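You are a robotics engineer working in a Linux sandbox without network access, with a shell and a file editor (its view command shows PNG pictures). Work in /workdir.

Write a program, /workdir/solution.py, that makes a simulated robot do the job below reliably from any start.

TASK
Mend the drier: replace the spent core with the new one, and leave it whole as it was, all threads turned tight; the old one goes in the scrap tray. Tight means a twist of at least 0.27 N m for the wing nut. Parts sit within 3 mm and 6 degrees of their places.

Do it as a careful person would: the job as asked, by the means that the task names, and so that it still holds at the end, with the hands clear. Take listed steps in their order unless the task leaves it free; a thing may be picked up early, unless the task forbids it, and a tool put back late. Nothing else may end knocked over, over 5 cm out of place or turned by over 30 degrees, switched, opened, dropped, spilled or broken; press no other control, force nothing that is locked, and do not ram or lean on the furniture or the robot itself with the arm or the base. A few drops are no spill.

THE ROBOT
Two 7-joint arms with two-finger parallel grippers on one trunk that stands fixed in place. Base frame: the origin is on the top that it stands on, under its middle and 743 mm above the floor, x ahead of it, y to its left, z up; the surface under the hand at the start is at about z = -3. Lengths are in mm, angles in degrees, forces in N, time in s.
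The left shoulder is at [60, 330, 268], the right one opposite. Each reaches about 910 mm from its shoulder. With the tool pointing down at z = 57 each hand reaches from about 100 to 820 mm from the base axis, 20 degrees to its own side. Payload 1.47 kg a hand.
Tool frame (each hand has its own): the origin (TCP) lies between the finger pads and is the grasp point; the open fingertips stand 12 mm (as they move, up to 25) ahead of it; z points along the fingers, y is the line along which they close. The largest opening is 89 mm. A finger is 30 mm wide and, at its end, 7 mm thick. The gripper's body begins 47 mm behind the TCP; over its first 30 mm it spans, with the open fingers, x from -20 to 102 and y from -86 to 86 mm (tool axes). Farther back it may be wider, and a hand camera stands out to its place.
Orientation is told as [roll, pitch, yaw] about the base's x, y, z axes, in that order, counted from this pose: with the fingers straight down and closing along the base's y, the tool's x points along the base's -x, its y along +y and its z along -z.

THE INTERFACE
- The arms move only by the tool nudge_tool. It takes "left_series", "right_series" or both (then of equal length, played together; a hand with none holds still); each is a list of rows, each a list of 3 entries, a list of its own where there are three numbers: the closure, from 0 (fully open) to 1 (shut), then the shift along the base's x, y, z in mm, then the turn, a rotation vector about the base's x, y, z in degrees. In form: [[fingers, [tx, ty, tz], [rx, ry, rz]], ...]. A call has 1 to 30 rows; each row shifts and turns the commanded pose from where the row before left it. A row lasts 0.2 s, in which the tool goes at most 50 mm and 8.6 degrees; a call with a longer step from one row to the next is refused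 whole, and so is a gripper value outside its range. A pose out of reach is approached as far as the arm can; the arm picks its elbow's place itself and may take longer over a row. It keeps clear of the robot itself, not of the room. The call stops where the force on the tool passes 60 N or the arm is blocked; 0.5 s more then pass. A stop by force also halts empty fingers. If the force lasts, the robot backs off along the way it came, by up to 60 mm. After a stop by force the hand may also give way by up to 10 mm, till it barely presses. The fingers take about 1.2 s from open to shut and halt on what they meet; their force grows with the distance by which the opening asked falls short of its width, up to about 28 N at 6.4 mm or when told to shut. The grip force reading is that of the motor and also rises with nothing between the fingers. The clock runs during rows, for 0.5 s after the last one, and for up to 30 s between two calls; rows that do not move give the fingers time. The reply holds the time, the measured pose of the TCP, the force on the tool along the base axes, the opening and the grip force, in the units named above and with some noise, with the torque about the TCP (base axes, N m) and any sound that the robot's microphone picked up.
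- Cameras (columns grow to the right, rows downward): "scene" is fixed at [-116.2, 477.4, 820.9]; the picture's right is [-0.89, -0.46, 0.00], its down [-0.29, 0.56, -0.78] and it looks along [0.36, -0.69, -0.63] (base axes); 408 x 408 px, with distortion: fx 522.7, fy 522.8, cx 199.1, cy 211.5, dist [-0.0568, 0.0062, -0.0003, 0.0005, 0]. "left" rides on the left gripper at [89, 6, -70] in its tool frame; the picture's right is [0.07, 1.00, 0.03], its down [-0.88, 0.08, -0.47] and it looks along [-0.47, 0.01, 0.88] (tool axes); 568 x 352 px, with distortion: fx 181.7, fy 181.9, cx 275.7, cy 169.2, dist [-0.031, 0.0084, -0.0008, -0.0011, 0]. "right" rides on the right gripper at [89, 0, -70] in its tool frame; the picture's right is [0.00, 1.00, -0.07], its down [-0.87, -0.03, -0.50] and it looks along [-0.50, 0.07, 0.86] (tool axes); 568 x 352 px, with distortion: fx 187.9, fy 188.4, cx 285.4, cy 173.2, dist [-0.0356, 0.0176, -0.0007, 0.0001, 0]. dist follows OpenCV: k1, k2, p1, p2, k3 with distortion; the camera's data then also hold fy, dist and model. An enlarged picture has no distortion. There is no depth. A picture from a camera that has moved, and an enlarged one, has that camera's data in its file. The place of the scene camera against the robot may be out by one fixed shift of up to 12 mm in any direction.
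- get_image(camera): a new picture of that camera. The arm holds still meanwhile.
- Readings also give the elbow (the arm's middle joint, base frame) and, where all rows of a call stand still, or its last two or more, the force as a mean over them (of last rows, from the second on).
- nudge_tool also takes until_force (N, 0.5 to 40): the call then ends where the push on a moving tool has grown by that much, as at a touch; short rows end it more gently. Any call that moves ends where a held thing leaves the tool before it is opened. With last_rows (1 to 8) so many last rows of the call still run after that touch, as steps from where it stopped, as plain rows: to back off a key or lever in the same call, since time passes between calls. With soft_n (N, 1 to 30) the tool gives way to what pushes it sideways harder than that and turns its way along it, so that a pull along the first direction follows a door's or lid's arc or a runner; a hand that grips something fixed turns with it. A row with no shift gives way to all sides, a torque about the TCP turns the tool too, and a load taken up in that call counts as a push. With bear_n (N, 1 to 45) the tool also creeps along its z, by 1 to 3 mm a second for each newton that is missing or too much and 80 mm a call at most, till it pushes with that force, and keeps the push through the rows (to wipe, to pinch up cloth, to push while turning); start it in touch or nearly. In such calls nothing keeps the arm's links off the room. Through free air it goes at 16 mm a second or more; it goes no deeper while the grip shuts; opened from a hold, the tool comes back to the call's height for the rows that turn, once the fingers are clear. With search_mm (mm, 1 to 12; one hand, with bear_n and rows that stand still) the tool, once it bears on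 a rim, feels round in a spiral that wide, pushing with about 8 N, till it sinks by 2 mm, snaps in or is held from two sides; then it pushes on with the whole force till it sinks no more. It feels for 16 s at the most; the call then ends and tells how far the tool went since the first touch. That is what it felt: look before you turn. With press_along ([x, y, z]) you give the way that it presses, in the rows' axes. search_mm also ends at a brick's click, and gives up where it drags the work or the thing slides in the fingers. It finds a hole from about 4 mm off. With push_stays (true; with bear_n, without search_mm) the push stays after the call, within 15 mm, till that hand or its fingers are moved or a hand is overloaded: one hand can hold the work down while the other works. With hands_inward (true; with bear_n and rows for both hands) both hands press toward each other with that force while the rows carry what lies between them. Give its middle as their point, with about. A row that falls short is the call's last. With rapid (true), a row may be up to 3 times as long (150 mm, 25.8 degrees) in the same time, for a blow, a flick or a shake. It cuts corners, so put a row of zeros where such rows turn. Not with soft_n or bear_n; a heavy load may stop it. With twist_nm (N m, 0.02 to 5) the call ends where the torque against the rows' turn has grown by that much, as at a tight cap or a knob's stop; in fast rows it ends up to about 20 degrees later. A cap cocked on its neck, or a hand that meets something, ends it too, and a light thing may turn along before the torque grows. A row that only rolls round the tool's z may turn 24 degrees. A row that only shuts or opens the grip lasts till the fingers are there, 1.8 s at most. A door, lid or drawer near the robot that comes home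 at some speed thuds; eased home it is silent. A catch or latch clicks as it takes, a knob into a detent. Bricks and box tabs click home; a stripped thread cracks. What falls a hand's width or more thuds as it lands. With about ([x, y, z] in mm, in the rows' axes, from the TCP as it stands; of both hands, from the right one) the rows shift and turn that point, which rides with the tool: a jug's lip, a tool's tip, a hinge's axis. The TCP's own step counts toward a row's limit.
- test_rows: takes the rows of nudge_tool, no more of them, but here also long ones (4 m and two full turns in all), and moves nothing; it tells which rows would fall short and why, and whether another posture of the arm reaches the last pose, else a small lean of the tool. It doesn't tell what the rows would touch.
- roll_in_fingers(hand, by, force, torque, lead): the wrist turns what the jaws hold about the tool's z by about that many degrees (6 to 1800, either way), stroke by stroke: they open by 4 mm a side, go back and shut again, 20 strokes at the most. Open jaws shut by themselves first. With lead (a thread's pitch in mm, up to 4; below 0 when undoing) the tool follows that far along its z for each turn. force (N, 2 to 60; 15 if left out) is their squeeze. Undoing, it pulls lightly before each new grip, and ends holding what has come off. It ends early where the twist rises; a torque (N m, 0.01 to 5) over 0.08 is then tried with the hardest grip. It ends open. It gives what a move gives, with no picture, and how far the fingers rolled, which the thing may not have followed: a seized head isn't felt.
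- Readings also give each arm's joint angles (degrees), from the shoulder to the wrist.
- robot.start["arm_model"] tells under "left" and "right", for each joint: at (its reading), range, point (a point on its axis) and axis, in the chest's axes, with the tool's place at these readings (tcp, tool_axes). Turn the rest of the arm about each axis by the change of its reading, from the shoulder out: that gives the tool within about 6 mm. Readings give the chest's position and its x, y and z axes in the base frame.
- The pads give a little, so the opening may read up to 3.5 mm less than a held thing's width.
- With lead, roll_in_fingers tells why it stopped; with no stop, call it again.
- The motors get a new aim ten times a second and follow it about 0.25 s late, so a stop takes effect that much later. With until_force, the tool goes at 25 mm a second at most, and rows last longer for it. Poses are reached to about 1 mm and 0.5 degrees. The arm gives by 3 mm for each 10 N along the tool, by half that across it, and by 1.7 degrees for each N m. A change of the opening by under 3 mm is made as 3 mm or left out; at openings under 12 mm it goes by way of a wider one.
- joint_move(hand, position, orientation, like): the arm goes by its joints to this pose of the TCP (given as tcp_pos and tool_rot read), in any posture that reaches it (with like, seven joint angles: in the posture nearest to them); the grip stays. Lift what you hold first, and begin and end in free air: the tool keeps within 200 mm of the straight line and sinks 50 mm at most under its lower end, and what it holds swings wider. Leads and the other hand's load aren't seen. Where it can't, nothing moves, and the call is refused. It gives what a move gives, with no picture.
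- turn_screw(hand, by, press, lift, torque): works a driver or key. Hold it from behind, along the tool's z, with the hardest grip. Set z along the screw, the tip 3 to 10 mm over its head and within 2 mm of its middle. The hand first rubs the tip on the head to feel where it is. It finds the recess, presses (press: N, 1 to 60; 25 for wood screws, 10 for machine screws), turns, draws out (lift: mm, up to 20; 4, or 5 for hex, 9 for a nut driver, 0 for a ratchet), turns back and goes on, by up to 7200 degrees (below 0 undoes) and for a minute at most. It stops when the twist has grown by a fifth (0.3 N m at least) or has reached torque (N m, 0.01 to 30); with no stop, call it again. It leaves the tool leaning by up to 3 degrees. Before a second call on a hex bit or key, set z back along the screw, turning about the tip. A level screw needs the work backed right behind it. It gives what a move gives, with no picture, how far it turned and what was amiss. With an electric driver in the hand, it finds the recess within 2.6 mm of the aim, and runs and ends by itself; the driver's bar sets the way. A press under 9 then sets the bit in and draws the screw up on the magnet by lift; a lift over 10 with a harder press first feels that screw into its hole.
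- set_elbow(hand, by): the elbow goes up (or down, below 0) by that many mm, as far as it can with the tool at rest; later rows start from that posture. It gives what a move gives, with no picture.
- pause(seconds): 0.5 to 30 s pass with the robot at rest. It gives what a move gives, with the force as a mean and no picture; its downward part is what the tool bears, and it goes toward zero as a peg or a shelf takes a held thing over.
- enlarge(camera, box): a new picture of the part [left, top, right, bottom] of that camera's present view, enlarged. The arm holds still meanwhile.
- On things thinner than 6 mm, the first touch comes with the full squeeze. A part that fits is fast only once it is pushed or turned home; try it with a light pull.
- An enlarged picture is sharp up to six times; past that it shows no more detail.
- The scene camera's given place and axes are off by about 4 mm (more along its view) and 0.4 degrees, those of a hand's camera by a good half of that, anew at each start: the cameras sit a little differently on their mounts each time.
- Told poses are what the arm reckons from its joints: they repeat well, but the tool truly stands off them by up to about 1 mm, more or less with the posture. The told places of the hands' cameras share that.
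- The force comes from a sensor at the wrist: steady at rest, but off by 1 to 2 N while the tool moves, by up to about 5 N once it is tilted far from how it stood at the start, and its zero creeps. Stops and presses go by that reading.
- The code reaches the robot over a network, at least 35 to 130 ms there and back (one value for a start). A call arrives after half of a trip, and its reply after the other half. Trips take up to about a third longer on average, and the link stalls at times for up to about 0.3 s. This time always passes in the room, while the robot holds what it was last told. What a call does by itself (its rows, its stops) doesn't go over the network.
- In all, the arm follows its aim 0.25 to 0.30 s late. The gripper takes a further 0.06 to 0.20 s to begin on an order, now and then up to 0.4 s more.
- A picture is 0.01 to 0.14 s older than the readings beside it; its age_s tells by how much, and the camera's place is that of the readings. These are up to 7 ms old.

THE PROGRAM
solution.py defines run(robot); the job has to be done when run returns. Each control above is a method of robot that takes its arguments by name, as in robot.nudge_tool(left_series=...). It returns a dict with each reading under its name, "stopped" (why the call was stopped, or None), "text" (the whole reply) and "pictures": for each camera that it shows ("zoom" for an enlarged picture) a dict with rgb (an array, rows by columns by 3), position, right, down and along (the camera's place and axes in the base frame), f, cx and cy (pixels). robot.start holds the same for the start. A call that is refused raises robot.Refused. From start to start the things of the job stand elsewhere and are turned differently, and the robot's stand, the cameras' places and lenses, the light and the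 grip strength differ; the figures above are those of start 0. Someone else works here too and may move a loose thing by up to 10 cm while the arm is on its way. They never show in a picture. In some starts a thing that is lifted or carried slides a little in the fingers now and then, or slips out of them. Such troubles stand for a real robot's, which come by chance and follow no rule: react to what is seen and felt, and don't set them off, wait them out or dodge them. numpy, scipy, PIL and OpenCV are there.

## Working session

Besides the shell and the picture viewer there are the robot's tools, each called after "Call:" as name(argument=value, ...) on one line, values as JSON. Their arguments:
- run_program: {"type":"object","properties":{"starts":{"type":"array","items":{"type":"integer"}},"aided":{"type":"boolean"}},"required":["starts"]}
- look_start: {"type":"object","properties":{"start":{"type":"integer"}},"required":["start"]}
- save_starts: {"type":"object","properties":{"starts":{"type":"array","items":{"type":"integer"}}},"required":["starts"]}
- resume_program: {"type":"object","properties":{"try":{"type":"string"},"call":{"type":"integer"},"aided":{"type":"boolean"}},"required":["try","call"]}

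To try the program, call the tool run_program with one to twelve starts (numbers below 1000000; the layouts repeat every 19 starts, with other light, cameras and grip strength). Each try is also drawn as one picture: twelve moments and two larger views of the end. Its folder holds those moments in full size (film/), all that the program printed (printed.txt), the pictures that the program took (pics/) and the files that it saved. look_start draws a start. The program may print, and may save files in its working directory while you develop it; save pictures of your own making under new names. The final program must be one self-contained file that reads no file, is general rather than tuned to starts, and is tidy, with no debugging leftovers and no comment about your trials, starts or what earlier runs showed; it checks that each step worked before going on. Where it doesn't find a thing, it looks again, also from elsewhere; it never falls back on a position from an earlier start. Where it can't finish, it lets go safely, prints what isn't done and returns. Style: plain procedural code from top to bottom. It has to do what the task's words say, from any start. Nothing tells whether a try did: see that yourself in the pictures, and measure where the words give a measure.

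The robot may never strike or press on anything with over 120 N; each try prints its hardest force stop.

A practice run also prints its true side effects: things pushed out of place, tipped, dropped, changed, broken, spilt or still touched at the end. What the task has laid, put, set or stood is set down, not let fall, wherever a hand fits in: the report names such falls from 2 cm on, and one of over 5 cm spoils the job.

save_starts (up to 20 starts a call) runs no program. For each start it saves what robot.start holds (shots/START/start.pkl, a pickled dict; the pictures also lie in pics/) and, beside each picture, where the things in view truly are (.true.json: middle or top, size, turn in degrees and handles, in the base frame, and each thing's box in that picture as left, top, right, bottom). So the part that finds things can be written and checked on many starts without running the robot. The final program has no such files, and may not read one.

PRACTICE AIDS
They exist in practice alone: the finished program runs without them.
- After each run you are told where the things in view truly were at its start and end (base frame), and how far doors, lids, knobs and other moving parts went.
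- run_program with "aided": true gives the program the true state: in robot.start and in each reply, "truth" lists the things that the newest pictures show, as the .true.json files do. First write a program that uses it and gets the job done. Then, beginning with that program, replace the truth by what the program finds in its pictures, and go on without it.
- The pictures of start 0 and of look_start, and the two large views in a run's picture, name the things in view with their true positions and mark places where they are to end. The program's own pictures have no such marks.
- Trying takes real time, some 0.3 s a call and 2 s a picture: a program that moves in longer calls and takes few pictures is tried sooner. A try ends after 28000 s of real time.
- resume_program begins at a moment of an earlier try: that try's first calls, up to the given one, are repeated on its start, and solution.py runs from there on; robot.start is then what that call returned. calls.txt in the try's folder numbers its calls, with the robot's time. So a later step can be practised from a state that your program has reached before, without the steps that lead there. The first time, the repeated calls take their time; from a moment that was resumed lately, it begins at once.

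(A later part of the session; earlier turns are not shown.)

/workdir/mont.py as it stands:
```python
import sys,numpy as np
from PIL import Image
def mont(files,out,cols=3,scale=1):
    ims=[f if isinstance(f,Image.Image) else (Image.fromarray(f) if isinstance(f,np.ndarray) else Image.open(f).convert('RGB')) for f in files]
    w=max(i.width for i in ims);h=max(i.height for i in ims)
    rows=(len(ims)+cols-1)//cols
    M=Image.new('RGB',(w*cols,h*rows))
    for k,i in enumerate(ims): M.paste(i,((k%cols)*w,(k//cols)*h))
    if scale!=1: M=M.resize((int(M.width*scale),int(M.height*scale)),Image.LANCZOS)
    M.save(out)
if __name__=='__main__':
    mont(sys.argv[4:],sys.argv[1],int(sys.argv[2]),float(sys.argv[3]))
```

```bash
cd /workdir && cat src/d_survey.py
```

```text
# ---------------------------------------------------------------- finding the things

def set_up(robot):
    work.robot, work.held, work.closure, work.things, work.hand_clouds = robot, None, 0.0, [], {}
    note(robot.start)
    picture = robot.start["pictures"]["left"]
    work.lens, work.told_mount = lens_of(picture), inv(work.tool) @ camera_pose(picture)
    work.mount, work.gain, work.table, work.edge = work.told_mount, 1, -5.0, np.array([1, 0, 560])
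    work.finger, work.ball = finger_shape(), unit(surface(box([-1, 1], [-1, 1], [-1, 1]), 0.3))
    work.base = make_thing("drier's base", base_shape(), GREEN)
    work.tray = make_thing("scrap tray", tray_shape(), RED)
    work.leaflet = make_thing("leaflet", leaflet_shape(), period=360)
    work.shell = make_thing("shell", shell_shape(), GREEN, [(90, roll) for roll in (-20, -10, 0, 10, 20)])
    work.plate = make_thing("spring plate", plate_shape(), None, [(30, 0), (121, 0), (180, 0)], 1)
    core, nut = core_shape(), nut_shape()
    work.spent = make_thing("spent core", core, BROWN, [(90, 0)], 1)
    work.fresh = make_thing("new core", core, CREAM, [(90, 0)], 1)
    work.nuts = [make_thing("wing nut", nut, BRASS, [(113, 0), (90, -18), (90, 18), (180, 0)]) for _ in range(2)]
    work.trunk = make_thing("robot", trunk_shape())
    work.trunk.pose = pose()
    describe_holds()


def seat(height=0.0, side=0):
    """A pose on the drier's axis, or on that of one of its rods."""
    return work.base.pose @ pose(work.base.size * (side * ROD_SPREAD, 0, height))


def find_on_table(thing, views, sizes, stretches, count, floor=0.0):
    """Search the whole table for an upright thing of uncertain size; returns the share of its edges that fit."""
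    spots, tries, results = table_grid((-220, 821), (-570, 471), floor), [], [(0, 0, None, thing.size)]
    for size in sizes:
        thing.size = np.ones(3) * size
        tries += [(score, at, thing.size) for score, at in sweep(thing, views, [(0, 0)], spots, count)]
    for _, thing.pose, thing.size in best_first(tries)[:5]:
        share = fit_with_size(thing, views, stretches)
        results.append((share * likeness(thing, views, thing.pose)[0], share, thing.pose, thing.size))
    _, share, thing.pose, thing.size = best_first(results)[0]
    return share


def measure_drier():
    """From all round the drier, fit its place and size together with the camera's seat on the hand."""
    shell, base = work.shell, work.base
    base.pose, base.size = shell.pose, shell.size
    centre = seat(110)[:3, 3]
    views = look_round(centre + 100 * UP, lambda: [wide_view(), close_view(centre, 85)])
    if not views:
        raise Trouble("the drier is out of reach")
    set_jaws(26)
    views.append(close_view(apply(work.tool, 12 * UP), 26))
    start, size = shell.pose, shell.size

    def place(numbers):
        work.mount = work.told_mount @ pose(numbers[:3], numbers[3:6])
        shell.size = base.size = size + numbers[6] / 100
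        shell.pose = start @ pose(numbers[7:10], UP * numbers[10])
        base.pose = shell.pose @ pose((*numbers[11:13], 0), UP * numbers[13])

    pairs = [(view, thing) for view in views for thing in [shell, base] + view.fingers]
    spreads = [3, 3, 3, 0.3, 0.3, 0.3, 5, 10, 10, 10, 5, 0.1, 0.1, 0.05]
    if adjust(pairs, place, spreads, (14, 12, 10, 8, 8, 6, 5, 4, 3, 2.5, 2)) < 0.55:
        raise Trouble("the drier does not look as it should")
    work.table = seat(-SEAT_HEIGHT)[2, 3]
    for part in [work.plate, work.spent, work.fresh] + work.nuts:
        part.size = shell.size
    work.spent.pose, work.plate.pose = seat(), seat(CORE_LENGTH - PEG_LENGTH)
    for nut, side in zip(work.nuts, (-1, 1)):
        nut.pose, nut.side, nut.snug, nut.tight = seat(FLANGE_TOP, side), side, False, False
        identify(nut, views[1::2], spun(nut, nut.pose), 2, (0, 3, 6, 9))
    return views[:-1:2]


def grey_of(views):
    """The table's colour, which is the commonest tint in the upper half of the views."""
    pixels = np.vstack([view.image[:len(view.image) // 2:3, ::3].reshape(-1, 3) for view in views]) + 1
    for spread in (0.12, 0.06, 0.04):
        tints = pixels / pixels.mean(1, keepdims=True)
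        offsets = norm(tints - np.median(tints, axis=0), axis=1)
        pixels = pixels[offsets <= max(spread, np.median(offsets))]
    return pixels.mean(0, dtype=float).astype(np.float32)


def measure_far_edge(views):
    """Find the line ahead of the robot at which the table's grey ends."""
    places, lines = table_grid((400, 900), (-300, 500), step=10), []
    grey = votes_at(places, views, [colour_map(view, None) - 0.6 for view in views], others())
    for angle, offset in product(np.radians(range(-12, 13)), range(500, 860, 5)):
        line = np.array([np.cos(angle), np.sin(angle), offset])
        short = offset - places[:, :2] @ line[:2]
        lines.append((grey @ (np.sign(short) * np.exp(-abs(short) / 80)), line))
    work.edge = best_first(lines)[0][1]


def survey():
    """Look round from one station after another till drier, tray and new core are found."""
    views = []
    for station in STATIONS:
        more = look_round(station)
        if not more:
            continue
        if not views:
            # Enlarged pictures have a colour cast of their own.
            work.grey, work.gain = grey_of(more), grey_of(more[-1:]) / grey_of([close_view(work.tool[:3, 3], np.inf)])
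        views += more
        if work.base.pose is None:
            if find_on_table(work.shell, views, (0.9, 0.98), [[1, 1, 1]], 4, 0.94 * SEAT_HEIGHT) < 0.45:
                work.shell.pose = None
                continue
            views += measure_drier()
        for thing, sizes, stretches, count, least in (
                (work.leaflet, (0.94, 0.98, 1.02, 1.06), [[1, 1, 1]], 16, 0.4),
                (work.tray, [(0.92, 0.92, 1), (0.92, 1.04, 1), (1.04, 1.04, 1)], np.eye(3), 3, 0.5),
                (work.fresh, [work.base.size], [[0, 0, 0]], 250, 0.6)):
            if find_on_table(thing, views, sizes, stretches, count) < least:
                thing.pose = None
        if work.tray.pose is not None and work.fresh.pose is not None:
            return measure_far_edge(views)
    missing = [thing.name for thing in (work.base, work.tray, work.fresh) if thing.pose is None]
    raise Trouble("cannot find the " + " nor the ".join(missing))


def still_there(thing):
    """With one picture, confirm and refine the place of a part whose height is known."""
    before, view = thing.pose, view_of(thing)
    thing.pose = search(thing, [view], [before], 4)[0][1]
    share = fit(thing, [view], (5, 5, 0.05, 0.03, 0.03, 5))
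    there = share * likeness(thing, [view], thing.pose)[0] > SURE
    thing.pose = nearest_twin(thing, thing.pose, before) if there else before
    return there


def confirm(thing):
    """Look at a thing closely where it should be; returns whether it stands or lies there."""
    views, expected = views_from_above(thing), spun(thing, thing.pose)
    fallen = rest_poses(thing, thing.rests, middle(thing), lowest(thing))
    return identify(thing, views, expected, 10) > 2 * SURE or identify(thing, views, expected + fallen, 24) > 0


def supports(thing):
    """Spots that a part may have come to rest on: the table and the top faces of the other things."""
    table = table_grid((-40, 850), (-480, 480))
    spots = [table[past_edge(table) < -35]]
    for other in others(thing, work.leaflet, work.trunk):
        cloud = apply(sized(other), other.shape.cloud)
        spots.append(cloud[(outside(cloud - UP, [other]) < -0.3) & (outside(cloud + 3 * UP, [other]) > 1)])
    return np.vstack(spots)


def hunt(thing, station):
    """Search for a lost thing from high above one place; returns whether it was found."""
    views = look_round(station, lambda: [close_view(np.r_[station[:2], work.table], 190)])
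    if not views:
        return False
    guesses = [search(thing, views, spun(thing, clue), 15, range(0, 130, 10))[0] for clue in thing.clues]
    doubtful = []
    for _, thing.pose in best_first(guesses + sweep(thing, views, thing.rests, supports(thing), 25))[:8]:
        views = views_from_above(thing, 25, HIGH) if len(doubtful) < 3 else []
        if views:
            doubtful.append((thing.pose, views))
            starts = rest_poses(thing, thing.rests, middle(thing), lowest(thing))
            if identify(thing, views, starts, 8 + thing.shape.radius / 3, (-8, 0, 8)) and confirm(thing):
                return True
    for thing.pose, views in doubtful:
        starts = any_poses(thing, middle(thing))
        if identify(thing, views, starts, 8 + thing.shape.radius / 4, (-16, -8, 0, 8, 16, 24)) and confirm(thing):
            return True
    return False


def find(thing):
    """Look for a thing where it should be, then round there, then all over the table."""
    if thing.pose is not None:
        if confirm(thing):
            return
        thing.clues = [thing.pose]
    near = np.clip(np.mean([clue[:2, 3] for clue in thing.clues], axis=0), (170, -160), (450, 160))
    for station in [(*near, HIGH)] + STATIONS:
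        thing.pose = None
        if hunt(thing, station):
            return
    thing.pose = None
    raise Trouble("cannot find the " + thing.name)


def covered(thing):
    """Whether a part is hidden under the shell or the spring plate."""
    return thing.pose is not None and any(
        lid.pose is not None and norm((middle(lid) - middle(thing))[:2]) < 20 and highest(lid) > highest(thing)
        for lid in (work.shell, work.plate))


def take_stock():
    """Look at each thing whose place is in doubt: the tall shell first, what else is lost last."""
    if norm(lean_of(work.tool)) > 10:
        withdraw()
    small = [work.tray, work.plate, work.fresh, work.spent] + work.nuts
    for thing in [work.shell] + sorted(small, key=lambda thing: thing.pose is None):
        if thing.in_doubt and not covered(thing):
            find(thing)
            thing.in_doubt = False


def doubt_all():
    for thing in work.things:
        thing.in_doubt = True
```

```bash
cd /workdir && head -c 29000 src/e_handling.py
```

```text
# ---------------------------------------------------------------- taking a part up

def describe_holds():
    """How each part is gripped.

    Standing, it is taken from above: by that width, at those yaws, with the fingertips at that height.
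    Lying, it is pinched by its girth, at the height of its waist.
    """
    round_about = range(0, 360, 10)
    work.shell.hold = SimpleNamespace(width=23.6, yaws=(90, 270), tips=FLANGE_TOP + 3.5, girth=71, waist=70)
    work.plate.hold = SimpleNamespace(width=28, yaws=round_about, tips=16.5, girth=51.4, waist=11)
    work.spent.hold = work.fresh.hold = SimpleNamespace(width=53.2, yaws=round_about, tips=57, girth=53.2, waist=50)
    for nut in work.nuts:
        nut.hold = SimpleNamespace(width=5.4, yaws=(0, 180), tips=15.6, girth=42, waist=18)


def tip_reach(opening):
    return 11.3 + finger_advance(opening)


def grasp_on(thing, yaw, lean=0):
    """The tool's pose in the frame of a part that it holds from above."""
    size = thing.size[0]
    tips = pointing_down(UP * (thing.hold.tips * size + 16 * abs(np.sin(np.radians(lean)))), yaw)
    return tips @ pose(turn=(0, lean, 0)) @ pose(-UP * tip_reach(thing.hold.width * size))


def pinch_on(thing, yaw, lean):
    """The tool's pose and the width for level jaws that pinch a part however it lies."""
    tool = pointing_down(apply(sized(thing), UP * thing.hold.waist), yaw) @ pose(turn=(0, lean, 0))
    across = apply(inv(tool) @ sized(thing), thing.shape.corners)[:, 1]
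    width = min(np.ptp(across), thing.hold.girth * thing.size[0])
    tool = tool @ pose((0, (across.min() + across.max()) / 2, 14 - tip_reach(width)))
    tips = apply(tool @ finger_poses(width)[0], work.finger.corners)[:, 2].min()
    return raised(tool, max(0, max(lowest(thing), work.table) + 0.8 - tips)), width


def righted(thing, grip, width):
    """The most upright attitude in which a part that is held so can be set on the table."""
    hinge = unit(np.cross(UP, grip[2, :3]))
    for tilt in [*range(0, 33, 4), *sorted(tilt for tilt, _ in thing.rests if tilt > 32)]:
        attitude = pose(turn=tilt * hinge)
        if hand_level(attitude @ inv(grip), width) > lowest(thing, attitude):
            return attitude
    return thing.pose


def grasps(thing):
    """The ways to take a part as it stands or lies, each as (cost, the tool's pose, width)."""
    ways, tilt = [], tilt_of(thing.pose)
    if tilt < 35:
        for yaw, lean in product(thing.hold.yaws, (0, -12, 12, -24, 24)):
            ways.append((4 * abs(lean), thing.pose @ grasp_on(thing, yaw, lean), thing.hold.width * thing.size[0]))
    lying = 20 < tilt < 160
    along = bearing(thing.pose[:3, 2 if lying else 1])
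    for turn, lean in product(range(0, 360, 180 if lying and thing.shape.radius > 45 else 30), range(-40, 61, 5)):
        tool, width = pinch_on(thing, along + turn, lean)
        left_tilt = tilt_of(righted(thing, inv(tool) @ thing.pose, width))
        askew = turn % 180 > 0 and (lying or thing.period > 1)
        ways.append((300 + abs(lean) + 4 * left_tilt + 600 * askew, tool, width))
    return ways


def holding(width):
    return max(2.0, width - 4.5) < work.opening < width + 3


def take_hold(thing):
    work.held, work.grip = thing, inv(work.tool) @ thing.pose
    work.grip[1, 3] -= middle(thing, work.grip)[1]
    thing.clues, thing.in_doubt, thing.set_down = [thing.pose], True, False


def pick(thing, goal=None):
    """Take a part where it was last seen, if possible in a way that lets the hand bring it to the goal."""
    room, whole_room, before, options = room_round(thing), room_round(), thing.pose, []
    for cost, tool, width in grasps(thing):
        opening = min(width + 18, WIDEST)
        cost += wrist_cost(tool) + crowding(room, tool, opening)
        if cost < np.inf and outside(apply(tool, hand_cloud(opening)), [thing]).min() > 1:
            if goal is not None:
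                there = goal @ inv(before) @ tool
                cost += min(wrist_cost(there) + crowding(room, there, opening), 250)
            entry = way_in(whole_room, tool, opening)[-1]
            hover = raised(entry, highest(thing) + 25 - apply(entry, hand_cloud(opening))[:, 2].min())
            options.append((cost, [hover, raised(hover, -15), entry, tool], width, opening))
    best = best_in_reach(options, lambda option: route(option[1][0]) + option[1])
    if not best:
        raise Trouble("cannot get at the " + thing.name)
    _, way, width, opening = best
    travel(way[0])
    watch_for_moved_things()
    set_jaws(opening)
    if not still_there(thing):
        raise Mishap(f"the {thing.name} is not where it was")
    way = [thing.pose @ inv(before) @ corner for corner in way]
    settle_on(way[1])
    if (feel_to(way[2], 7) or feel_to(way[3], 7)) and norm((way[3] - work.tool)[:3, 3]) > 4:
        raise Mishap(f"something is in the way of the {thing.name}")
    play([jaw_row(0)])
    if not max(2, 0.3 * width) < work.opening < width + 5:
        let_go()
        raise Mishap(f"the fingers have missed the {thing.name}")
    take_hold(thing)


def held_from_above(thing):
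    return holding(thing.hold.width * thing.size[0]) and tilt_of(work.grip) > (152 if thing.period == 1 else 174)


# ---------------------------------------------------------------- setting a part down

def look_in_hand():
    """Measure how the part sits in the fingers; returns whether it is seen there."""
    thing, view = work.held, view_of(work.held, 8)
    pads = view.tool @ pose(UP * (tip_reach(work.opening) - 8))
    slides = box([0], [0], np.arange(2, -20, -1.0))
    tries, results = [], []
    for swing in range(-30, 31, 3):
        start = pads @ pose(turn=(0, swing, 0)) @ inv(pads) @ view.tool @ work.grip
        scores = likeness(thing, [view], start, slides)
        tries.append((scores.max() + (swing == 0), raised(start, slides[scores.argmax(), 2]), swing))
    for _, thing.pose, swing in best_first(tries)[:3]:
        share = fit(thing, [view], (2, 0.3, 3, 0.5, 3, 0.5), axes=view.tool)
        results.append((share - 0.08 * (swing != 0), thing.pose))
    share, at = best_first(results)[0]
    if share > 0.4:
        work.grip = inv(view.tool) @ at
    thing.pose = work.tool @ work.grip
    return share > 0.4


def lower_onto(thing, goals, stops, exact):
    """Lower the held part onto the best of the (cost, pose) goals, checking it at these heights above."""
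    room, options = room_round(thing), []
    for cost, goal in goals:
        tool = goal @ inv(work.grip)
        options.append((cost + crowding(room, tool, work.opening + 14) + wrist_cost(tool), goal, tool))
    best = best_in_reach(options, lambda option: route(raised(option[2], stops[0])) + [option[2]])
    if not best:
        raise Mishap("there is no room to set down the " + thing.name)
    goal, force = best[1], 14 if thing is work.shell else 5
    thing.clues.append(goal)
    travel(raised(best[2], stops[0]))
    for height, lower in zip(stops, stops[1:] + [-8 if exact else -14]):
        if not look_in_hand() and exact:
            raise Mishap(f"the {thing.name} sits badly in the fingers")
        if exact:
            settle_on(raised(goal, height) @ inv(work.grip))
        if feel_to(raised(work.tool, goal[2, 3] + lower - thing.pose[2, 3]), force):
            break
    if exact and thing.pose[2, 3] - goal[2, 3] > 3.5:
        play([row()] * 3, bear_n=force, search_mm=4)
        if thing.pose[2, 3] - goal[2, 3] > 3.5:
            raise Mishap(f"the {thing.name} does not go into its place")
    work.grip = inv(work.tool) @ raised(thing.pose, goal[2, 3] - thing.pose[2, 3])
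    thing.pose, thing.set_down = goal, True


def turned_ways(thing, goals, cost=0.0):
    """The goals, each with its cost and a further one for turning the part that far."""
    return [(cost + norm(turn_of(goal @ inv(thing.pose))) / 10, goal) for goal in goals]


def set_aside(thing):
    """Set the held part on bare table near by, as upright as the hold allows."""
    attitude = righted(thing, work.grip, work.opening)
    need = norm(apply(attitude, thing.shape.corners - thing.shape.centre)[:, :2] - attitude[:2, 3], axis=1).max()
    bare = (room_round(thing).narrow <= np.float32(work.table)).astype(np.uint8)
    places = table_grid((130, 500), (-260, 300), step=15)
    space = 2 * cv2.distanceTransform(bare, cv2.DIST_L2, 5)[cells_of(places)] - need
    costs = norm(places[:, :2] - middle(thing)[:2], axis=1) / 4 + np.where(space > 14, np.maximum(0, 55 - space), np.inf)
    for shoulder in SHOULDER, SHOULDER * [1, -1]:
        costs += 3 * np.maximum(0, 210 - norm(places[:, :2] - shoulder, axis=1))
    goals = []
    for _ in range(16):
        cost, place = costs.min(), places[costs.argmin()]
        ways = [resting(thing, yawed(yaw) @ attitude, place, work.table) for yaw in range(0, 360, 20)]
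        goals += turned_ways(thing, ways, cost)
        costs[norm(places - place, axis=1) < 50] = np.inf
    lower_onto(thing, goals, [22], False)
    let_go()


def move_aside(thing):
    pick(thing)
    set_aside(thing)


def scrap(core):
    pick(core)
    if not held_from_above(core):
        return set_aside(core)
    goals = []
    for spot in box([0, -22, 22], [0, -22, 22], [0]):
        floor = pose(np.r_[apply(work.tray.pose, spot)[:2], work.table + 4])
        goals += turned_ways(core, [floor @ yawed(yaw) for yaw in range(0, 360, 20)], norm(spot))
    lower_onto(core, goals, [45], False)
    let_go()


def home_of(part):
    """Where a part of the drier belongs."""
    if part is work.plate:
        return raised(pose(work.fresh.pose[:3, 3]), (CORE_LENGTH - PEG_LENGTH) * part.size[0])
    return seat()


def fit_in(part):
    """Put a part in its place on the drier; the shell goes back the way round that it was."""
    pick(part, seat() if part is work.shell else None)
    if not held_from_above(part):
        return set_aside(part)
    if part is work.shell:
        lower_onto(part, [(0, seat()), (1000, seat() @ yawed(180))], [132, 28], True)
    else:
        ways = turned_ways(part, [home_of(part) @ yawed(yaw) for yaw in range(0, 360, 15)])
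        lower_onto(part, ways, [20 if part is work.plate else 30], True)
    let_go()


# ---------------------------------------------------------------- the wing nuts

def over_nut(nut, yaw):
    return pointing_down(nut.pose[:3, 3] + grasp_on(nut, 0)[:3, 3], yaw)


def plan_strokes(nut):
    """The freest sweep of the hand round a nut, as the yaw at its clockwise end and its angle."""
    room, options = room_round(nut), []
    costs = {yaw: crowding(room, over_nut(nut, yaw), PAST_WINGS) for yaw in range(0, 360, 15)}
    for yaw, stroke in product(costs, (180, 90)):
        wrist = wrist_at(over_nut(nut, yaw))
        if -155 < wrist < 160 - stroke:
            cost = 15 * np.mean([costs[(yaw + turn) % 360] for turn in range(-15, stroke + 16, 15)])
            options.append((cost + abs(wrist + stroke / 2) - 20 * stroke, yaw, stroke))
    best = best_in_reach(options, lambda option: route(over_nut(nut, option[1] - 12))
                         + [over_nut(nut, option[1] + option[2] + 12)])
    if not best:
        raise Trouble("there is no room to turn a wing nut")
    return best[1:]


def straddle(nut):
    """Bring the open fingers down beside the wings; returns the angle of a stroke and how far into it the hand is."""
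    yaw = bearing(nut.pose[:3, 0])
    nut.pose = pose(np.r_[(nut.pose[:2, 3] + seat(0, nut.side)[:2, 3]) / 2, nut.pose[2, 3]], UP * yaw)
    start, stroke = plan_strokes(nut)
    into = (yaw - 2 * nut.snug - start) % stroke
    tool = over_nut(nut, start + into)
    set_jaws(PAST_WINGS)
    travel(raised(tool, 16))
    settle_on(raised(tool, 16))
    if feel_to(tool, 7):
        raise Mishap("something is in the way of a wing nut")
    nut.in_doubt = True
    return stroke, into


def regrip(nut, turn):
    """Open past the wings, turn the hand back and take the wings again, by their faces or by their tips."""
    if turn:
        play([jaw_row(PAST_WINGS)])
        play(spin_rows(turn))
        error = over_nut(nut, 0)[:3, 3] - work.tool[:3, 3]
        if abs(error).max() > 0.8:
            play([row(error)])
    play([jaw_row(0)])
    if not (holding(nut.hold.width * nut.size[0]) or holding(nut.hold.girth * nut.size[0])):
        let_go()
        raise Mishap("the fingers have missed a wing nut")


def take_nut_off(nut):
    """Turn a nut up its rod till it follows a light pull, and set it aside."""
    lead, top = PITCH * nut.size[0] / 360, seat(ROD_TOP)[2, 3]
    nut.snug = nut.tight = False
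    stroke, into = straddle(nut)
    angle, back = stroke - into, 0
    for _ in range(int(((top - nut.pose[2, 3]) / lead + 1440) / stroke)):
        regrip(nut, back)
        rise = np.clip(top - 0.5 - nut.pose[2, 3], 0, angle * lead)
        if play(spin_rows(angle, rise)):
            break
        nut.pose, angle, back = raised(nut.pose, rise) @ yawed(angle), stroke, -stroke
        if nut.pose[2, 3] > top - 1.2:
            take_hold(nut)
            if not feel_to(raised(work.tool, 9), 4.5):
                return set_aside(nut)
            work.held, nut.pose = None, nut.clues[0]
    let_go()
    raise Mishap("a wing nut does not come off")


def put_nut_on(nut):
    """Set a nut on the tip of its rod and give it most of a turn."""
    pick(nut)
    if not held_from_above(nut):
        return set_aside(nut)
    goals = [seat(ROD_TOP - 1.5, nut.side) @ yawed(yaw) for yaw in range(0, 360, 10)]
    lower_onto(nut, [(-wrist_at(goal @ inv(work.grip)), goal) for goal in goals], [12], True)
    for angle in range(int(work.wrist) + 160, 30, -30):
        shares = np.linspace(0, 1, 13)[1:]
        corners = [raised(nut.pose, -share * angle / 330) @ yawed(-share * angle) @ inv(work.grip) for share in shares]
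        if in_reach(corners):
            play(rows_through(corners), twist_nm=0.15)
            break
    let_go()


def turn_tight(last):
    """Turn on in small steps, to that angle of the wrist at most; returns whether the twist stays high enough."""
    twists = [0.0, work.twist]
    while min(twists[-2:]) < TIGHT and twists[-1] < TIGHT + 0.12:
        if work.wrist <= last:
            return False
        play([row(turn=-UP * np.clip(9 * (TIGHT + 0.1 - max(twists[-2:])), 1, 3))])
        twists.append(work.twist)
    return True


def tighten_nut(nut):
    """Run a nut down its rod till it is snug, then turn it tight."""
    lead, seated = PITCH * nut.size[0] / 360, seat(FLANGE_TOP)[2, 3]
    stroke, into = straddle(nut)
    last = work.wrist - into
    for count in range(int(((nut.pose[2, 3] - seated) / lead + 1440) / stroke)):
        regrip(nut, stroke if count else 0)
        gap, wrist = nut.pose[2, 3] - seated, work.wrist
        sink = np.clip(min(gap, (wrist - last) * lead), 0, None)
        if wrist > last and (gap > 2 or not nut.snug):
            nut.snug = bool(play(spin_rows(last - wrist, -sink, 23 if gap > 1.8 else 6.1), twist_nm=0.12))
        nut.tight = nut.snug and turn_tight(last)
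        nut.pose = raised(nut.pose, -sink) @ yawed(work.wrist - wrist)
        if nut.tight:
            return let_go()
    let_go()
    raise Mishap("a wing nut does not get tight")


# ---------------------------------------------------------------- the job

def stands_at(thing, goal, slack=2.8):
    return norm(thing.pose[:3, 3] - goal[:3, 3]) < slack and tilt_of(thing.pose) < 5


def threaded(nut):
    offset = nut.pose[:3, 3] - seat(FLANGE_TOP, nut.side)[:3, 3]
    return norm(offset[:2]) < 2.5 and -3 < offset[2] < 13 and tilt_of(nut.pose) < 10


def stands_aside(part):
    """Whether a part stands upright on the table, off the drier."""
    return tilt_of(part.pose) < 15 and part.pose[2, 3] < work.table + 10


def in_tray(core):
    return abs(apply(inv(sized(work.tray)), middle(core))[:2]).max() < 55 and middle(core)[2] < work.table + 52


def steps_left():
    """What is still to do as the things lie now, in its order; each step is (words, action, part)."""
    stack = [work.fresh, work.plate, work.shell]
    while stack and stack[0].set_down and stands_at(stack[0], home_of(stack[0])):
        stack.pop(0)
    steps = []
    for nut in work.nuts:
        jammed = nut.tight and not stands_at(nut, seat(FLANGE_TOP, nut.side))
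        if threaded(nut) and (stack or jammed):
            steps.append(("take a wing nut off", take_nut_off, nut))
        elif stack and not stands_aside(nut):
            steps.append(("set a wing nut aside", move_aside, nut))
    steps += [(f"set the {part.name} aside", move_aside, part) for part in stack[:0:-1] if not stands_aside(part)]
    if not in_tray(work.spent):
        steps.append(("put the spent core in the scrap tray", scrap, work.spent))
    steps += [(f"put the {part.name} in its place", fit_in, part) for part in stack]
    for nut in work.nuts:
        if stack or not threaded(nut):
            steps.append(("put a wing nut on", put_nut_on, nut))
        if stack or not nut.tight:
            steps.append(("tighten a wing nut", tighten_nut, nut))
    return steps


def work_through():
    """Do one step after another, and see after each how the things lie."""
    mishaps = 0
    for _ in range(50):
        try:
            if work.held:
                set_aside(work.held)
            take_stock()
            steps = steps_left()
            work.to_do = [words for words, _, _ in steps]
            if not steps:
                return
            _, action, part = steps[0]
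            action(part)
        except Mishap as reason:
            print(f"Mishap: {reason}.")
            doubt_all()
            mishaps += 1
            if mishaps > 14:
                break
    raise Trouble("the job does not get on")


def clear_hand():
    """Set down whatever is held, open the hand and take it up."""
    try:
        if work.held:
            feel_to(raised(work.tool, work.table - lowest(work.held) - 10), 14 if work.held is work.shell else 5)
        let_go()
        withdraw()
    except (Mishap, work.robot.Refused) as reason:
        print(f"The hand may not be clear: {reason}.")


def run(robot):
    set_up(robot)
    work.to_do = ["the whole job"]
    try:
        park_right_arm()
        survey()
        work_through()
        # The second nut draws the shell down further, so the first one is tried again, and all is looked at once more.
        work.nuts[0].tight = False
        doubt_all()
        work_through()
        print("The drier is mended.")
    except (Trouble, Mishap, robot.Refused) as reason:
        print(f"Stopped: {reason}. Not done: {'; '.join(work.to_do)}.")
    clear_hand()
```

```bash
cd /workdir && cat dev/debug.py && cat lg.sh && cat dev/sub.py && cat dev/off.py && ls dev runs | tail -60
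```

```text
# ======== debug wrapper (development only)
import pickle as _pk, time as _tm, traceback as _tb
_D = SimpleNamespace(n=0, depth=0, truth={}, clock=0, stop=None, touched=set(), tw=[], elbow=450)
np.set_printoptions(precision=1, suppress=True, linewidth=200)
_TN = {"shell": "drier shell"}
def _desc(t):
    if getattr(t, 'pose', None) is None: return t.name + ' ?'
    s = '%s %s foot %.1f yaw %.1f tilt %.1f' % (t.name, middle(t), t.pose[2, 3], bearing(t.pose[:3, 0]), tilt_of(t.pose))
    L = _D.truth.get(_TN.get(t.name, t.name))
    if L:
        x = min(L, key=lambda x: norm(np.array(x['centre']) - middle(t)))
        s += ' | true %s foot %s yaw %s tilt %s' % ([int(a) for a in x['centre']], x.get('foot_top_z', [None])[0], x['yaw'], x['tilt'])
    return s
_LOG = []
def _say(*a):
    with open('log.txt', 'a') as f: print('%6.1f %s' % (_D.clock, ' ' * _D.depth), *a, file=f)
class _Proxy:
    def __init__(s, r): s.r = r; s.start = r.start; s.Refused = r.Refused; s.calls = 0
    def __getattr__(s, name):
        def f(**k):
            r = getattr(s.r, name)(**k); s.calls += 1
            if 'clock' in r: _D.clock = r['clock']
            if r.get('pictures') and r.get('truth'):
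                T = {}
                for t in r['truth']:
                    if 'centre' in t: T.setdefault(t['name'], []).append(t)
                for n, L in T.items():
                    for t in L:
                        O = _D.truth.get(n, [])
                        h = getattr(work, 'held', None)
                        if O and len(O) >= len(L) + (n == 'wing nut' and len(L) == 1) and min(norm(np.array(o['centre']) - t['centre']) for o in O) > 8 and n not in _D.touched: _say('MOVED', n, [o['centre'] for o in O], t['centre'], t['yaw'], t['tilt'])
                    if not (h and _TN.get(h.name, h.name) == n): _D.touched.discard(n)
                _D.truth.update(T)
            if getattr(work, 'held', None): _D.touched.add(_TN.get(work.held.name, work.held.name))
            if 'left_elbow' in r and r['left_elbow'][2] < _D.elbow - 30: _D.elbow = r['left_elbow'][2]; _say('elbow', r['left_elbow'], r['left_joint angles'])
            if name == 'joint_move' and k['hand'] == 'left': _say('straight', work.reading['left_joint angles'], r['left_joint angles'], r['stopped'] or '')
            if name == 'nudge_tool' and abs(r['left_ft_torque'][2]) > .1 and not r['stopped']: _D.tw.append('%.0f:%.2f' % (r['left_tool_rot'][2], r['left_ft_torque'][2]))
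            if name == 'nudge_tool' and (r['stopped'] or 'search_mm' in k or norm(r['left_contact_force']) > 14):
                ex = [l for l in r['text'].split('\n') if not l.startswith(('left', 'right', 'chest', 'clock'))]
                _say('.', {a: b for a, b in k.items() if 'series' not in a}, r['left_tcp_pos'], r['left_tool_rot'][2], 'F', r['left_contact_force'], 'Tz', r['left_ft_torque'][2], 'w', r['left_gripper_width'], (r['stopped'] or '').split('): ')[-1][:40], ex if 'search_mm' in k else '')
            if name == 'test_rows' and 'every row' not in r['text']: _D.short = getattr(_D, 'short', 0) + 1; (_D.short % 10 == 1) and _say('x', r['text'][:130])
            return r
        return f
_make_view = make_view
def make_view(picture, opening, gain=1):
    v = _make_view(picture, opening, gain); v.n = _D.n
    d = dict(picture); d['rgb'] = cv2.imencode('.png', picture['rgb'])[1]
    d.update(opening=opening, gain=gain, truth=dict(_D.truth), clock=_D.clock, calls=work.robot.calls, work={k: getattr(work, k, None) for k in ('mount', 'told_mount', 'table', 'grey', 'grip', 'tool', 'wrist', 'closure', 'lens', 'edge', 'gain')},
             things=[(t.pose, t.size) for t in work.things], held=[t is work.held for t in work.things])
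    _pk.dump(d, open('v%03d.pkl' % _D.n, 'wb')); _D.n += 1
    return v
def _wrap(name):
    g = globals()[name]
    def f(*a, **k):
        n0 = _D.n; _D.depth += 1; t0 = _tm.process_time(); held = getattr(work, 'held', None)
        try: r = g(*a, **k)
        finally: _D.depth -= 1
        t = a[0] if a and hasattr(a[0], 'shape') and hasattr(a[0], 'name') else held
        vs = [v.n for v in a[1]] if len(a) > 1 and isinstance(a[1], list) and a[1] and hasattr(a[1][0], 'n') else list(range(n0, _D.n))
        _say(name, '->', np.round(r, 2) if isinstance(r, float) else (r if not isinstance(r, (list, np.ndarray, SimpleNamespace)) else ''), _desc(t) if t else '', 'v%d-%d' % (vs[0], vs[-1]) if vs else '',
             ('grip %s %s' % (work.grip[:3, 3], work.grip[:2, 2] * 57.3)) if name == 'look_in_hand' else '', 'q %.2f l %.2f' % (_D.q, _D.l) if name in ('identify', 'still_there', 'look_in_hand') else '', 'c%d cpu %.1f' % (work.robot.calls, _tm.process_time() - t0))
        if name == 'turn_tight': _say('  twists', *_D.tw[-14:]); _D.tw = []
        if name in ('pick', 'lower_onto'): _say('  tool', work.tool[:3, 3], 'yaw %.0f lean' % yaw_of(work.tool), lean_of(work.tool)[:2], 'wrist %.0f w %.1f' % (work.wrist, work.opening))
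        if name == 'measure_drier':
            m = inv(work.told_mount) @ work.mount; _say('  mount', m[:3, 3], turn_of(m), 'size %.3f table %.1f' % (work.base.size[0], work.table), _desc(work.shell))
        if name == 'survey': _say('  edge', bearing(work.edge), work.edge[2], 'gain', 100 * work.gain, 'grey', work.grey)
        if name == _D.stop: raise Trouble('debug stop')
        return r
    globals()[name] = f
_D.q = _D.l = 0
_fit, _likeness = fit, likeness
def fit(*a, **k):
    r = _fit(*a, **k); l = _likeness(a[0], a[1], a[0].pose)[0]
    if getattr(_D, 'key', None) != (a[1][0].n if a[1] else 0, id(a[0])) or r * l > _D.q * _D.l: _D.q, _D.l = r, l
    _D.key = (a[1][0].n if a[1] else 0, id(a[0])); return r
_fws = fit_with_size
def fit_with_size(*a, **k):
    r = _fws(*a, **k); l = _likeness(a[0], a[1], a[0].pose)[0]
    if getattr(_D, 'key', None) != (a[1][0].n if a[1] else 0, id(a[0])) or r * l > _D.q * _D.l: _D.q, _D.l = r, l
    _D.key = (a[1][0].n if a[1] else 0, id(a[0])); return r
for _n in 'find_on_table measure_drier survey identify still_there hunt pick look_in_hand lower_onto straddle take_nut_off put_nut_on turn_tight tighten_nut'.split():
    if _n in globals(): _wrap(_n)
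_print = print
def print(*a, **k):
    _print(*a, **k)
    if 'file' not in k: _say('PRINT', *a)
_run = run
def run(robot):
    try: _run(_Proxy(robot))
    except Exception: _tb.print_exc(); print(_tb.format_exc())
    _say('END real %.0f cpu %.0f pictures %d' % (_tm.time() - _T0, _tm.process_time(), _D.n))
_T0 = _tm.time()
#!/bin/bash
# lg.sh start [from [to]] : compact log of the last run of that start
d=$(ls -d /workdir/runs/*_start$1 | tail -1)
awk -v a=${2:-0} -v b=${3:-99999} '$1>=a && $1<=b' $d/log.txt | grep -v "twist_nm': 0.12.*[0-9]  $" | grep -v " straight " | sed -e 's/  */ /g' -e 's/stopped in row [0-9]* (left hand): the//' -e 's/ cpu [0-9.]*//' -e 's/\[ /[/g' | cut -c1-${W:-200}
def sub(p,a,b):
    p='/workdir/'+p;s=open(p).read();assert s.count(a)==1,(p,s.count(a),a);open(p,'w').write(s.replace(a,b))
def fn(p,name,new):
    """replace a whole top-level function"""
    import re
    p='/workdir/'+p;s=open(p).read();i=s.index('\ndef %s('%name)+1;m=re.search(r'\n\n\n(?=\S)',s[i:]);j=i+m.start()+1 if m else len(s)
    open(p,'w').write(s[:i]+new.strip('\n')+'\n'+s[j:] if new else s[:i]+s[j+2:])
"""offline harness: exec the src files, load saved pictures"""
import pickle,glob,sys,time
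sys.path.insert(0,'/workdir')
from mont import mont
for _f in sorted(glob.glob('/workdir/src/*.py')): exec(compile(open(_f).read(),_f,'exec'))
np.set_printoptions(precision=1,suppress=True,linewidth=200)
def toolof(st):
    T=pose(st['left_tcp_pos']);T[:3,:3]=Rotation.from_euler('xyz',st['left_tool_rot'],degrees=True).as_matrix()@np.diag([-1.,1,-1]);return T
def loadviews(files,reset=True):
    P=[pickle.load(open(f,'rb')) for f in files]
    if reset:
        work.things=[];work.finger=finger_shape();work.told_mount=inv(toolof(P[0]['state']))@camera_pose(P[0]);work.mount=work.told_mount.copy();work.table=-5.
    V=[make_view(p,p['state']['left_gripper_width']) for p in P]
    for v,p in zip(V,P): v.truth=p.get('truth');v.rgb=p['rgb']
    return V
def truth(V):
    T={}
    for v in V:
        for t in v.truth or []:
            if 'centre' in t: T.setdefault(t['name'],{})[t['centre'][1]]=t
    return {k:[x[j] for j in sorted(x)] for k,x in T.items()}
def overlay(v,things=None,z=1):
    im=(255*(np.clip(v.image,0,255)/255)**0.75).astype(np.uint8)
    if z!=1: im=cv2.resize(im,None,fx=z,fy=z)
    for t in (others() if things is None else things):
        m=match_edges(v,t,3)
        if not m: continue
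        u=project(v.lens,apply(to_camera(v)@sized(t),m.points));ok=(abs(misses([m]))<1.3)&(m.trust>.25)
        for a,o in zip(u,ok):
            x,y=np.round((a+.5)*z-.5).astype(int);im[y:y+1,x:x+1]=(0,255,255) if o else (255,0,255)
    return im
def desc(t,at=None):
    at=t.pose if at is None else at
    return '%s %s foot %.1f yaw %.1f tilt %.1f size %s'%(t.name,middle(t,at),at[2,3],bearing(at[:3,0]),tilt_of(at),(t.size*100))
import os
def rundir(start): return sorted(glob.glob('/workdir/runs/*_start%s'%start))[-1] if str(start).isdigit() else '/workdir/runs/'+start
def restore(start,n):
    """set up work as it was when view n was taken"""
    p=pickle.load(open(rundir(start)+'/v%03d.pkl'%n,'rb'))
    if not hasattr(work,'nuts'):
        set_up(SimpleNamespace(start=pickle.load(open('/workdir/shots/0/start.pkl','rb'))))
    for k,v in p['work'].items(): setattr(work,k,v)
    for t,(a,s) in zip(work.things,p['things']): t.pose,t.size=a,s
    work.held=([t for t,h in zip(work.things,p['held']) if h]+[None])[0]; work.opening=p['opening']
    for nut,side in zip(work.nuts,(-1,1)): nut.side,nut.snug,nut.tight=side,False,False
    return p
def views(start,ns):
    V=[]
    for n in ns:
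        p=pickle.load(open(rundir(start)+'/v%03d.pkl'%n,'rb'));p['rgb']=cv2.imdecode(p['rgb'],1)
        v=make_view(p,p['opening'],p.get('gain',1));v.rgb=p['rgb'];v.truth=p['truth'];v.n=n;V.append(v)
    return V
def sheet(name,ims,cols=2):
    ims=[np.dstack([i]*3) if i.ndim==2 else i for i in ims];ims=[i if i.dtype==np.uint8 else (np.clip(i,0,1)*255).astype(np.uint8) for i in ims]
    ims=[cv2.resize(i,ims[0].shape[1::-1]) for i in ims];ims+=[0*ims[0]]*(-len(ims)%cols)
    cv2.imwrite(name,np.vstack([np.hstack(ims[i:i+cols]) for i in range(0,len(ims),cols)])[...,::-1])
t3.py
xlib.py

runs:
002_start5
003_start0
004_start0
005_start0
006_start0
007_start0
008_start0
010_start10
010_start1004
010_start11
010_start3
011_start13
012_start190
012_start191
012_start192
012_start193
012_start194
012_start195
012_start196
012_start197
012_start198
012_start199
012_start200
012_start201
013_start191
013_start192
013_start200
013_start202
013_start203
013_start204
013_start205
013_start206
013_start207
013_start208
014_start200
015_start200
015_start201
015_start202
015_start204
016_start200
017_start191
017_start195
017_start200
017_start203
018_start190
018_start192
018_start193
018_start194
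018_start196
018_start197
018_start198
018_start199
018_start200
018_start205
018_start207
018_start208
```

```bash
cd /workdir && W=200 ./lg.sh 207 0 100000 | tail -70
```

```text
 375.5 identify -> 0.24 shell [490.5 -35.1 69.4] foot -4.0 yaw 100.4 tilt 0.1 | true [491, -36, 67] foot -4.0 yaw -80.0 tilt 0 v38-39 q 0.84 l 0.28 c232
 381.8 identify -> 0.28 spring plate [216.1 -118.3 127.7] foot 112.2 yaw 95.0 tilt 0.7 | true [216, -118, 129] foot 113.0 yaw -85.0 tilt 0 v40-41 q 0.78 l 0.36 c238
 388.2 still_there -> True spring plate [215.8 -118.2 127.7] foot 112.2 yaw 95.2 tilt 0.7 | true [216, -118, 129] foot 113.0 yaw -85.0 tilt 0 v43-43 q 0.76 l 0.29 c243
 392.8 pick -> None spring plate [215.8 -118.2 127.7] foot 112.2 yaw 95.2 tilt 0.7 | true [216, -118, 129] foot 113.0 yaw -85.0 tilt 0 v42-43 c246
 392.8 tool [216.2 -118.3 152.6] yaw 126 lean [-0.4 0.6] wrist 17 w 26.7
 401.8 look_in_hand -> True spring plate [130.8 130. 31.9] foot 16.4 yaw 79.8 tilt 1.0 | true [131, 129, 36] foot 19.0 yaw -101.0 tilt 1 v45-45 grip [-1.6 0. 42.7] [1. 0.] q 0.62 l 0.20 c251
 404.0 . {'until_force': 5} [131.0, 128.0, 35.8] 110.1 F [-0.2, 1.2, 0.9] Tz 0.01 w 26.7 the force on the tool changed by as much 
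 404.0 lower_onto -> None spring plate [130. 130. 11.1] foot -4.4 yaw 80.0 tilt 0.0 | true [131, 129, 36] foot 19.0 yaw -101.0 tilt 1 v44-45 c252
 404.0 tool [131. 128. 35.8] yaw 110 lean [0. 0.] wrist -8 w 26.7
 414.3 identify -> 0.32 spring plate [130.4 128.3 10.8] foot -4.7 yaw 80.4 tilt 0.5 | true [131, 128, 12] foot -4.0 yaw -101.0 tilt 0 v46-47 q 0.79 l 0.40 c261
 423.4 identify -> 0.19 spent core [215.5 -118.1 77.7] foot 36.1 yaw 95.1 tilt 0.8 | true [216, -118, 79] foot 38.0 yaw -85.0 tilt 0 v48-49 q 0.73 l 0.26 c268
 429.0 still_there -> True spent core [215.5 -117.5 77.7] foot 36.1 yaw 95.2 tilt 0.8 | true [216, -118, 79] foot 38.0 yaw -85.0 tilt 0 v51-51 q 0.74 l 0.21 c273
 436.6 pick -> None spent core [215.5 -117.5 77.7] foot 36.1 yaw 95.2 tilt 0.8 | true [216, -118, 79] foot 38.0 yaw -85.0 tilt 0 v50-51 c279
 436.6 tool [215.6 -117.4 113.4] yaw 115 lean [-1.1 0. ] wrist 9 w 52.8
 442.7 identify -> 0.0 new core [392.1 -137.2 36.4] foot -5.2 yaw 3.0 tilt 0.8 | true [393, -138, 38] foot -4.0 yaw 68.0 tilt 0 v52-52 q 0.32 l 0.00 c282
 445.6 look_in_hand -> True spent core [367.7 104.9 87.6] foot 45.9 yaw 100.2 tilt 0.3 | true [368, 105, 88] foot 45.0 yaw -80.0 tilt 1 v53-53 grip [0.8 0. 75.5] [0.4 0. ] q 0.67 l 0.23 c284
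 448.8 . {'until_force': 5} [368.0, 106.3, 75.9] 120.3 F [-0.6, 1.2, -2.4] Tz 0.0 w 52.8 the force on the tool changed by as much 
 448.8 lower_onto -> None spent core [367.3 106.7 41.3] foot -0.4 yaw 100.0 tilt 0.0 | true [368, 105, 88] foot 45.0 yaw -80.0 tilt 1 v52-53 c285
 448.8 tool [368. 106.3 75.9] yaw 120 lean [-0.2 0.1] wrist -24 w 52.8
 456.8 identify -> 0.3 spent core [368.4 105.5 40.7] foot -1.0 yaw 100.2 tilt 0.6 | true [369, 105, 42] foot 0.0 yaw -80.0 tilt 0 v54-55 q 0.73 l 0.41 c293
 466.8 still_there -> True new core [392.3 -136.7 36.4] foot -5.2 yaw 2.7 tilt 0.8 | true [393, -138, 38] foot -4.0 yaw 68.0 tilt 0 v58-58 q 0.71 l 0.26 c300
 473.7 pick -> None new core [392.3 -136.7 36.4] foot -5.2 yaw 2.7 tilt 0.8 | true [393, -138, 38] foot -4.0 yaw 68.0 tilt 0 v56-58 c305
 473.7 tool [392.3 -136.9 71.4] yaw 173 lean [-0. 0.5] wrist 53 w 53.1
 477.7 look_in_hand -> True new core [214.9 -119.5 110.1] foot 68.5 yaw -55.1 tilt 0.6 | true [215, -119, 110] foot 68.0 yaw 10.0 tilt 1 v59-59 grip [0.7 -0.4 75.6] [0.4 0.3] q 0.73 l 0.21 c308
 482.7 . {'until_force': 5} [216.4, -117.1, 113.2] 114.7 F [-0.4, 1.1, -1.5] Tz 0.0 w 53.1 the force on the tool changed by as much 
 482.7 lower_onto -> None new core [215.8 -118.1 79. ] foot 37.3 yaw -55.1 tilt 0.0 | true [215, -119, 110] foot 68.0 yaw 10.0 tilt 1 v59-59 c312
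 482.7 tool [216.4 -117.1 113.2] yaw 115 lean [-0.4 0.1] wrist 10 w 53.1
 492.6 identify -> 0.28 new core [216.3 -117.9 78.4] foot 36.7 yaw -54.9 tilt 1.0 | true [216, -118, 79] foot 38.0 yaw 9.0 tilt 0 v60-61 q 0.77 l 0.36 c321
 502.6 still_there -> True spring plate [130.6 128.2 10.8] foot -4.7 yaw 80.6 tilt 0.5 | true [131, 128, 12] foot -4.0 yaw -101.0 tilt 0 v64-64 q 0.83 l 0.33 c328
 507.2 pick -> None spring plate [130.6 128.2 10.8] foot -4.7 yaw 80.6 tilt 0.5 | true [131, 128, 12] foot -4.0 yaw -101.0 tilt 0 v62-64 c331
 507.2 tool [130.7 127.9 35.6] yaw -120 lean [0.3 0.5] wrist 125 w 26.7
 512.3 identify -> 0.0 scrap tray [367.3 106.7 14.5] foot -2.9 yaw 121.5 tilt 0.0 | true [367, 108, 14] foot -4.0 yaw -59.0 tilt 0 v65-65 q 0.24 l 0.01 c334
 512.3 identify -> 0.0 shell [490.5 -35.1 69.4] foot -4.0 yaw 100.4 tilt 0.1 | true [491, -36, 67] foot -4.0 yaw -80.0 tilt 0 v65-65 q 0.20 l 0.01 c334
 514.6 look_in_hand -> True spring plate [216.8 -117.8 146.3] foot 130.8 yaw 74.8 tilt 0.2 | true [217, -118, 148] foot 132.0 yaw -107.0 tilt 1 v66-66 grip [-0.1 0.1 40.9] [0.5 -0. ] q 0.72 l 0.19 c33
 519.2 . {'until_force': 5} [216.4, -117.3, 152.6] -125.5 F [-0.5, 1.0, 0.7] Tz 0.0 w 26.7 the force on the tool changed by as much 
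 519.2 lower_onto -> None spring plate [216.4 -117.2 127.2] foot 111.7 yaw 75.0 tilt 0.0 | true [217, -118, 148] foot 132.0 yaw -107.0 tilt 1 v65-66 c340
 519.2 tool [216.4 -117.3 152.6] yaw -126 lean [0.1 -0.6] wrist 127 w 26.7
 527.3 identify -> 0.32 spring plate [216.2 -116.8 127.6] foot 112.1 yaw 75.2 tilt 0.3 | true [216, -117, 129] foot 113.0 yaw -107.0 tilt 0 v67-68 q 0.82 l 0.39 c348
 534.6 still_there -> True shell [490.5 -35.1 69.4] foot -4.0 yaw 100.4 tilt 0.1 | true [491, -36, 67] foot -4.0 yaw -80.0 tilt 0 v70-70 q 0.77 l 0.22 c353
 539.8 pick -> None shell [490.5 -35.1 69.4] foot -4.0 yaw 100.4 tilt 0.1 | true [491, -36, 67] foot -4.0 yaw -80.0 tilt 0 v69-70 c356
 539.8 tool [490.4 -35.6 139.4] yaw -170 lean [0.5 0.4] wrist 50 w 22.8
 545.0 look_in_hand -> True shell [217.1 -117.6 242.1] foot 168.7 yaw 94.8 tilt 0.5 | true [217, -118, 240] foot 168.0 yaw -85.0 tilt 1 v71-71 grip [1.1 1.2 143.8] [-0.3 -0.6] q 0.79 l 0.24 c359
 552.7 look_in_hand -> True shell [215.4 -117.6 140. ] foot 66.6 yaw 94.9 tilt 0.3 | true [215, -118, 138] foot 67.0 yaw -85.0 tilt 0 v72-72 grip [1.5 1.3 143.7] [-0.5 -0.6] q 0.79 l 0.24 c364
 555.6 . {'until_force': 14} [215.4, -118.7, 181.1] -175.1 F [-0.7, 1.7, -1.9] Tz -0.01 w 22.8 the force on the tool changed by as much 
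 555.6 lower_onto -> None shell [215.8 -118.1 110.7] foot 37.3 yaw 94.9 tilt 0.0 | true [215, -118, 138] foot 67.0 yaw -85.0 tilt 0 v71-72 c365
 555.6 tool [215.4 -118.7 181.1] yaw -175 lean [0.9 0.5] wrist 77 w 22.8
 566.1 identify -> 0.28 shell [215.4 -118.1 110.8] foot 37.4 yaw 94.9 tilt 0.1 | true [216, -118, 109] foot 38.0 yaw -85.0 tilt 0 v73-74 q 0.89 l 0.31 c373
 575.1 MOVED wing nut [[205.0, 69.0, 8.0], [341.0, -260.0, 8.0]] [348.0, -325.0, 8.0] -162.0 0
 575.1 still_there -> False wing nut [340.5 -259.5 8.4] foot -4.3 yaw 20.2 tilt 0.1 | true [348, -325, 8] foot -4.0 yaw -162.0 tilt 0 v75-75 q 0.01 l 0.00 c378
 575.1 PRINT Mishap: the wing nut is not where it was.
 588.5 identify -> 0.29 shell [215.4 -118.2 111. ] foot 37.6 yaw 94.9 tilt 0.1 | true [216, -118, 109] foot 38.0 yaw -85.0 tilt 0 v76-77 q 0.90 l 0.32 c387
 598.7 identify -> 0.34 scrap tray [367.3 106. 14.4] foot -2.9 yaw 121.5 tilt 0.0 | true [367, 108, 14] foot -4.0 yaw -59.0 tilt 0 v79-80 q 0.84 l 0.41 c395
 604.2 identify -> 0.36 spent core [368.1 105.3 41.1] foot -0.6 yaw 99.7 tilt 0.3 | true [369, 105, 42] foot 0.0 yaw -80.0 tilt 0 v81-82 q 0.84 l 0.43 c401
 612.1 identify -> 0.0 wing nut [340.5 -259.5 8.4] foot -4.3 yaw 20.2 tilt 0.1 | true [348, -325, 8] foot -4.0 yaw -162.0 tilt 0 v83-84 q 0.00 l 0.00 c408
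 612.1 identify -> 0.0 wing nut [340.5 -259.5 8.4] foot -4.3 yaw 20.2 tilt 0.1 | true [348, -325, 8] foot -4.0 yaw -162.0 tilt 0 v83-84 q 0.06 l 0.00 c408
 612.1 x left hand would fall short: row 2, 3 (row 2: the arm is stretched; short by 37.0 mm and 0.0 degrees; another posture of the arm re
 612.1 hunt -> False wing nut ? c409
 612.1 hunt -> False wing nut ? c410
 612.1 hunt -> False wing nut ? c411
 612.1 hunt -> False wing nut ? c412
 612.1 hunt -> False wing nut ? c413
 612.1 hunt -> False wing nut ? c414
 612.1 PRINT Stopped: cannot find the wing nut. Not done: put a wing nut on; tighten a wing nut; put a wing nut on; tighten a wing nut.
 617.0 x left hand would fall short: row 3, 4, 5, 6 (row 3: the arm is stretched; short by 93.0 mm and 0.0 degrees; no clear posture reache
 617.0 x left hand would fall short: row 2, 3 (row 2: the arm is stretched; short by 76.0 mm and 0.0 degrees; another posture of the arm re
 617.0 x left hand would fall short: row 2, 3 (row 2: the arm is stretched; short by 76.0 mm and 0.0 degrees; another posture of the arm re
 617.0 x left hand would fall short: row 2, 3 (row 2: the arm is stretched; short by 76.0 mm and 0.0 degrees; another posture of the arm re
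 617.0 x left hand would fall short: row 2, 3 (row 2: the arm is stretched; short by 76.0 mm and 0.0 degrees; another posture of the arm re
 617.0 x left hand would fall short: row 2, 3 (row 2: the arm is stretched; short by 76.0 mm and 0.0 degrees; another posture of the arm re
 626.3 END real 1102 pictures 85
```

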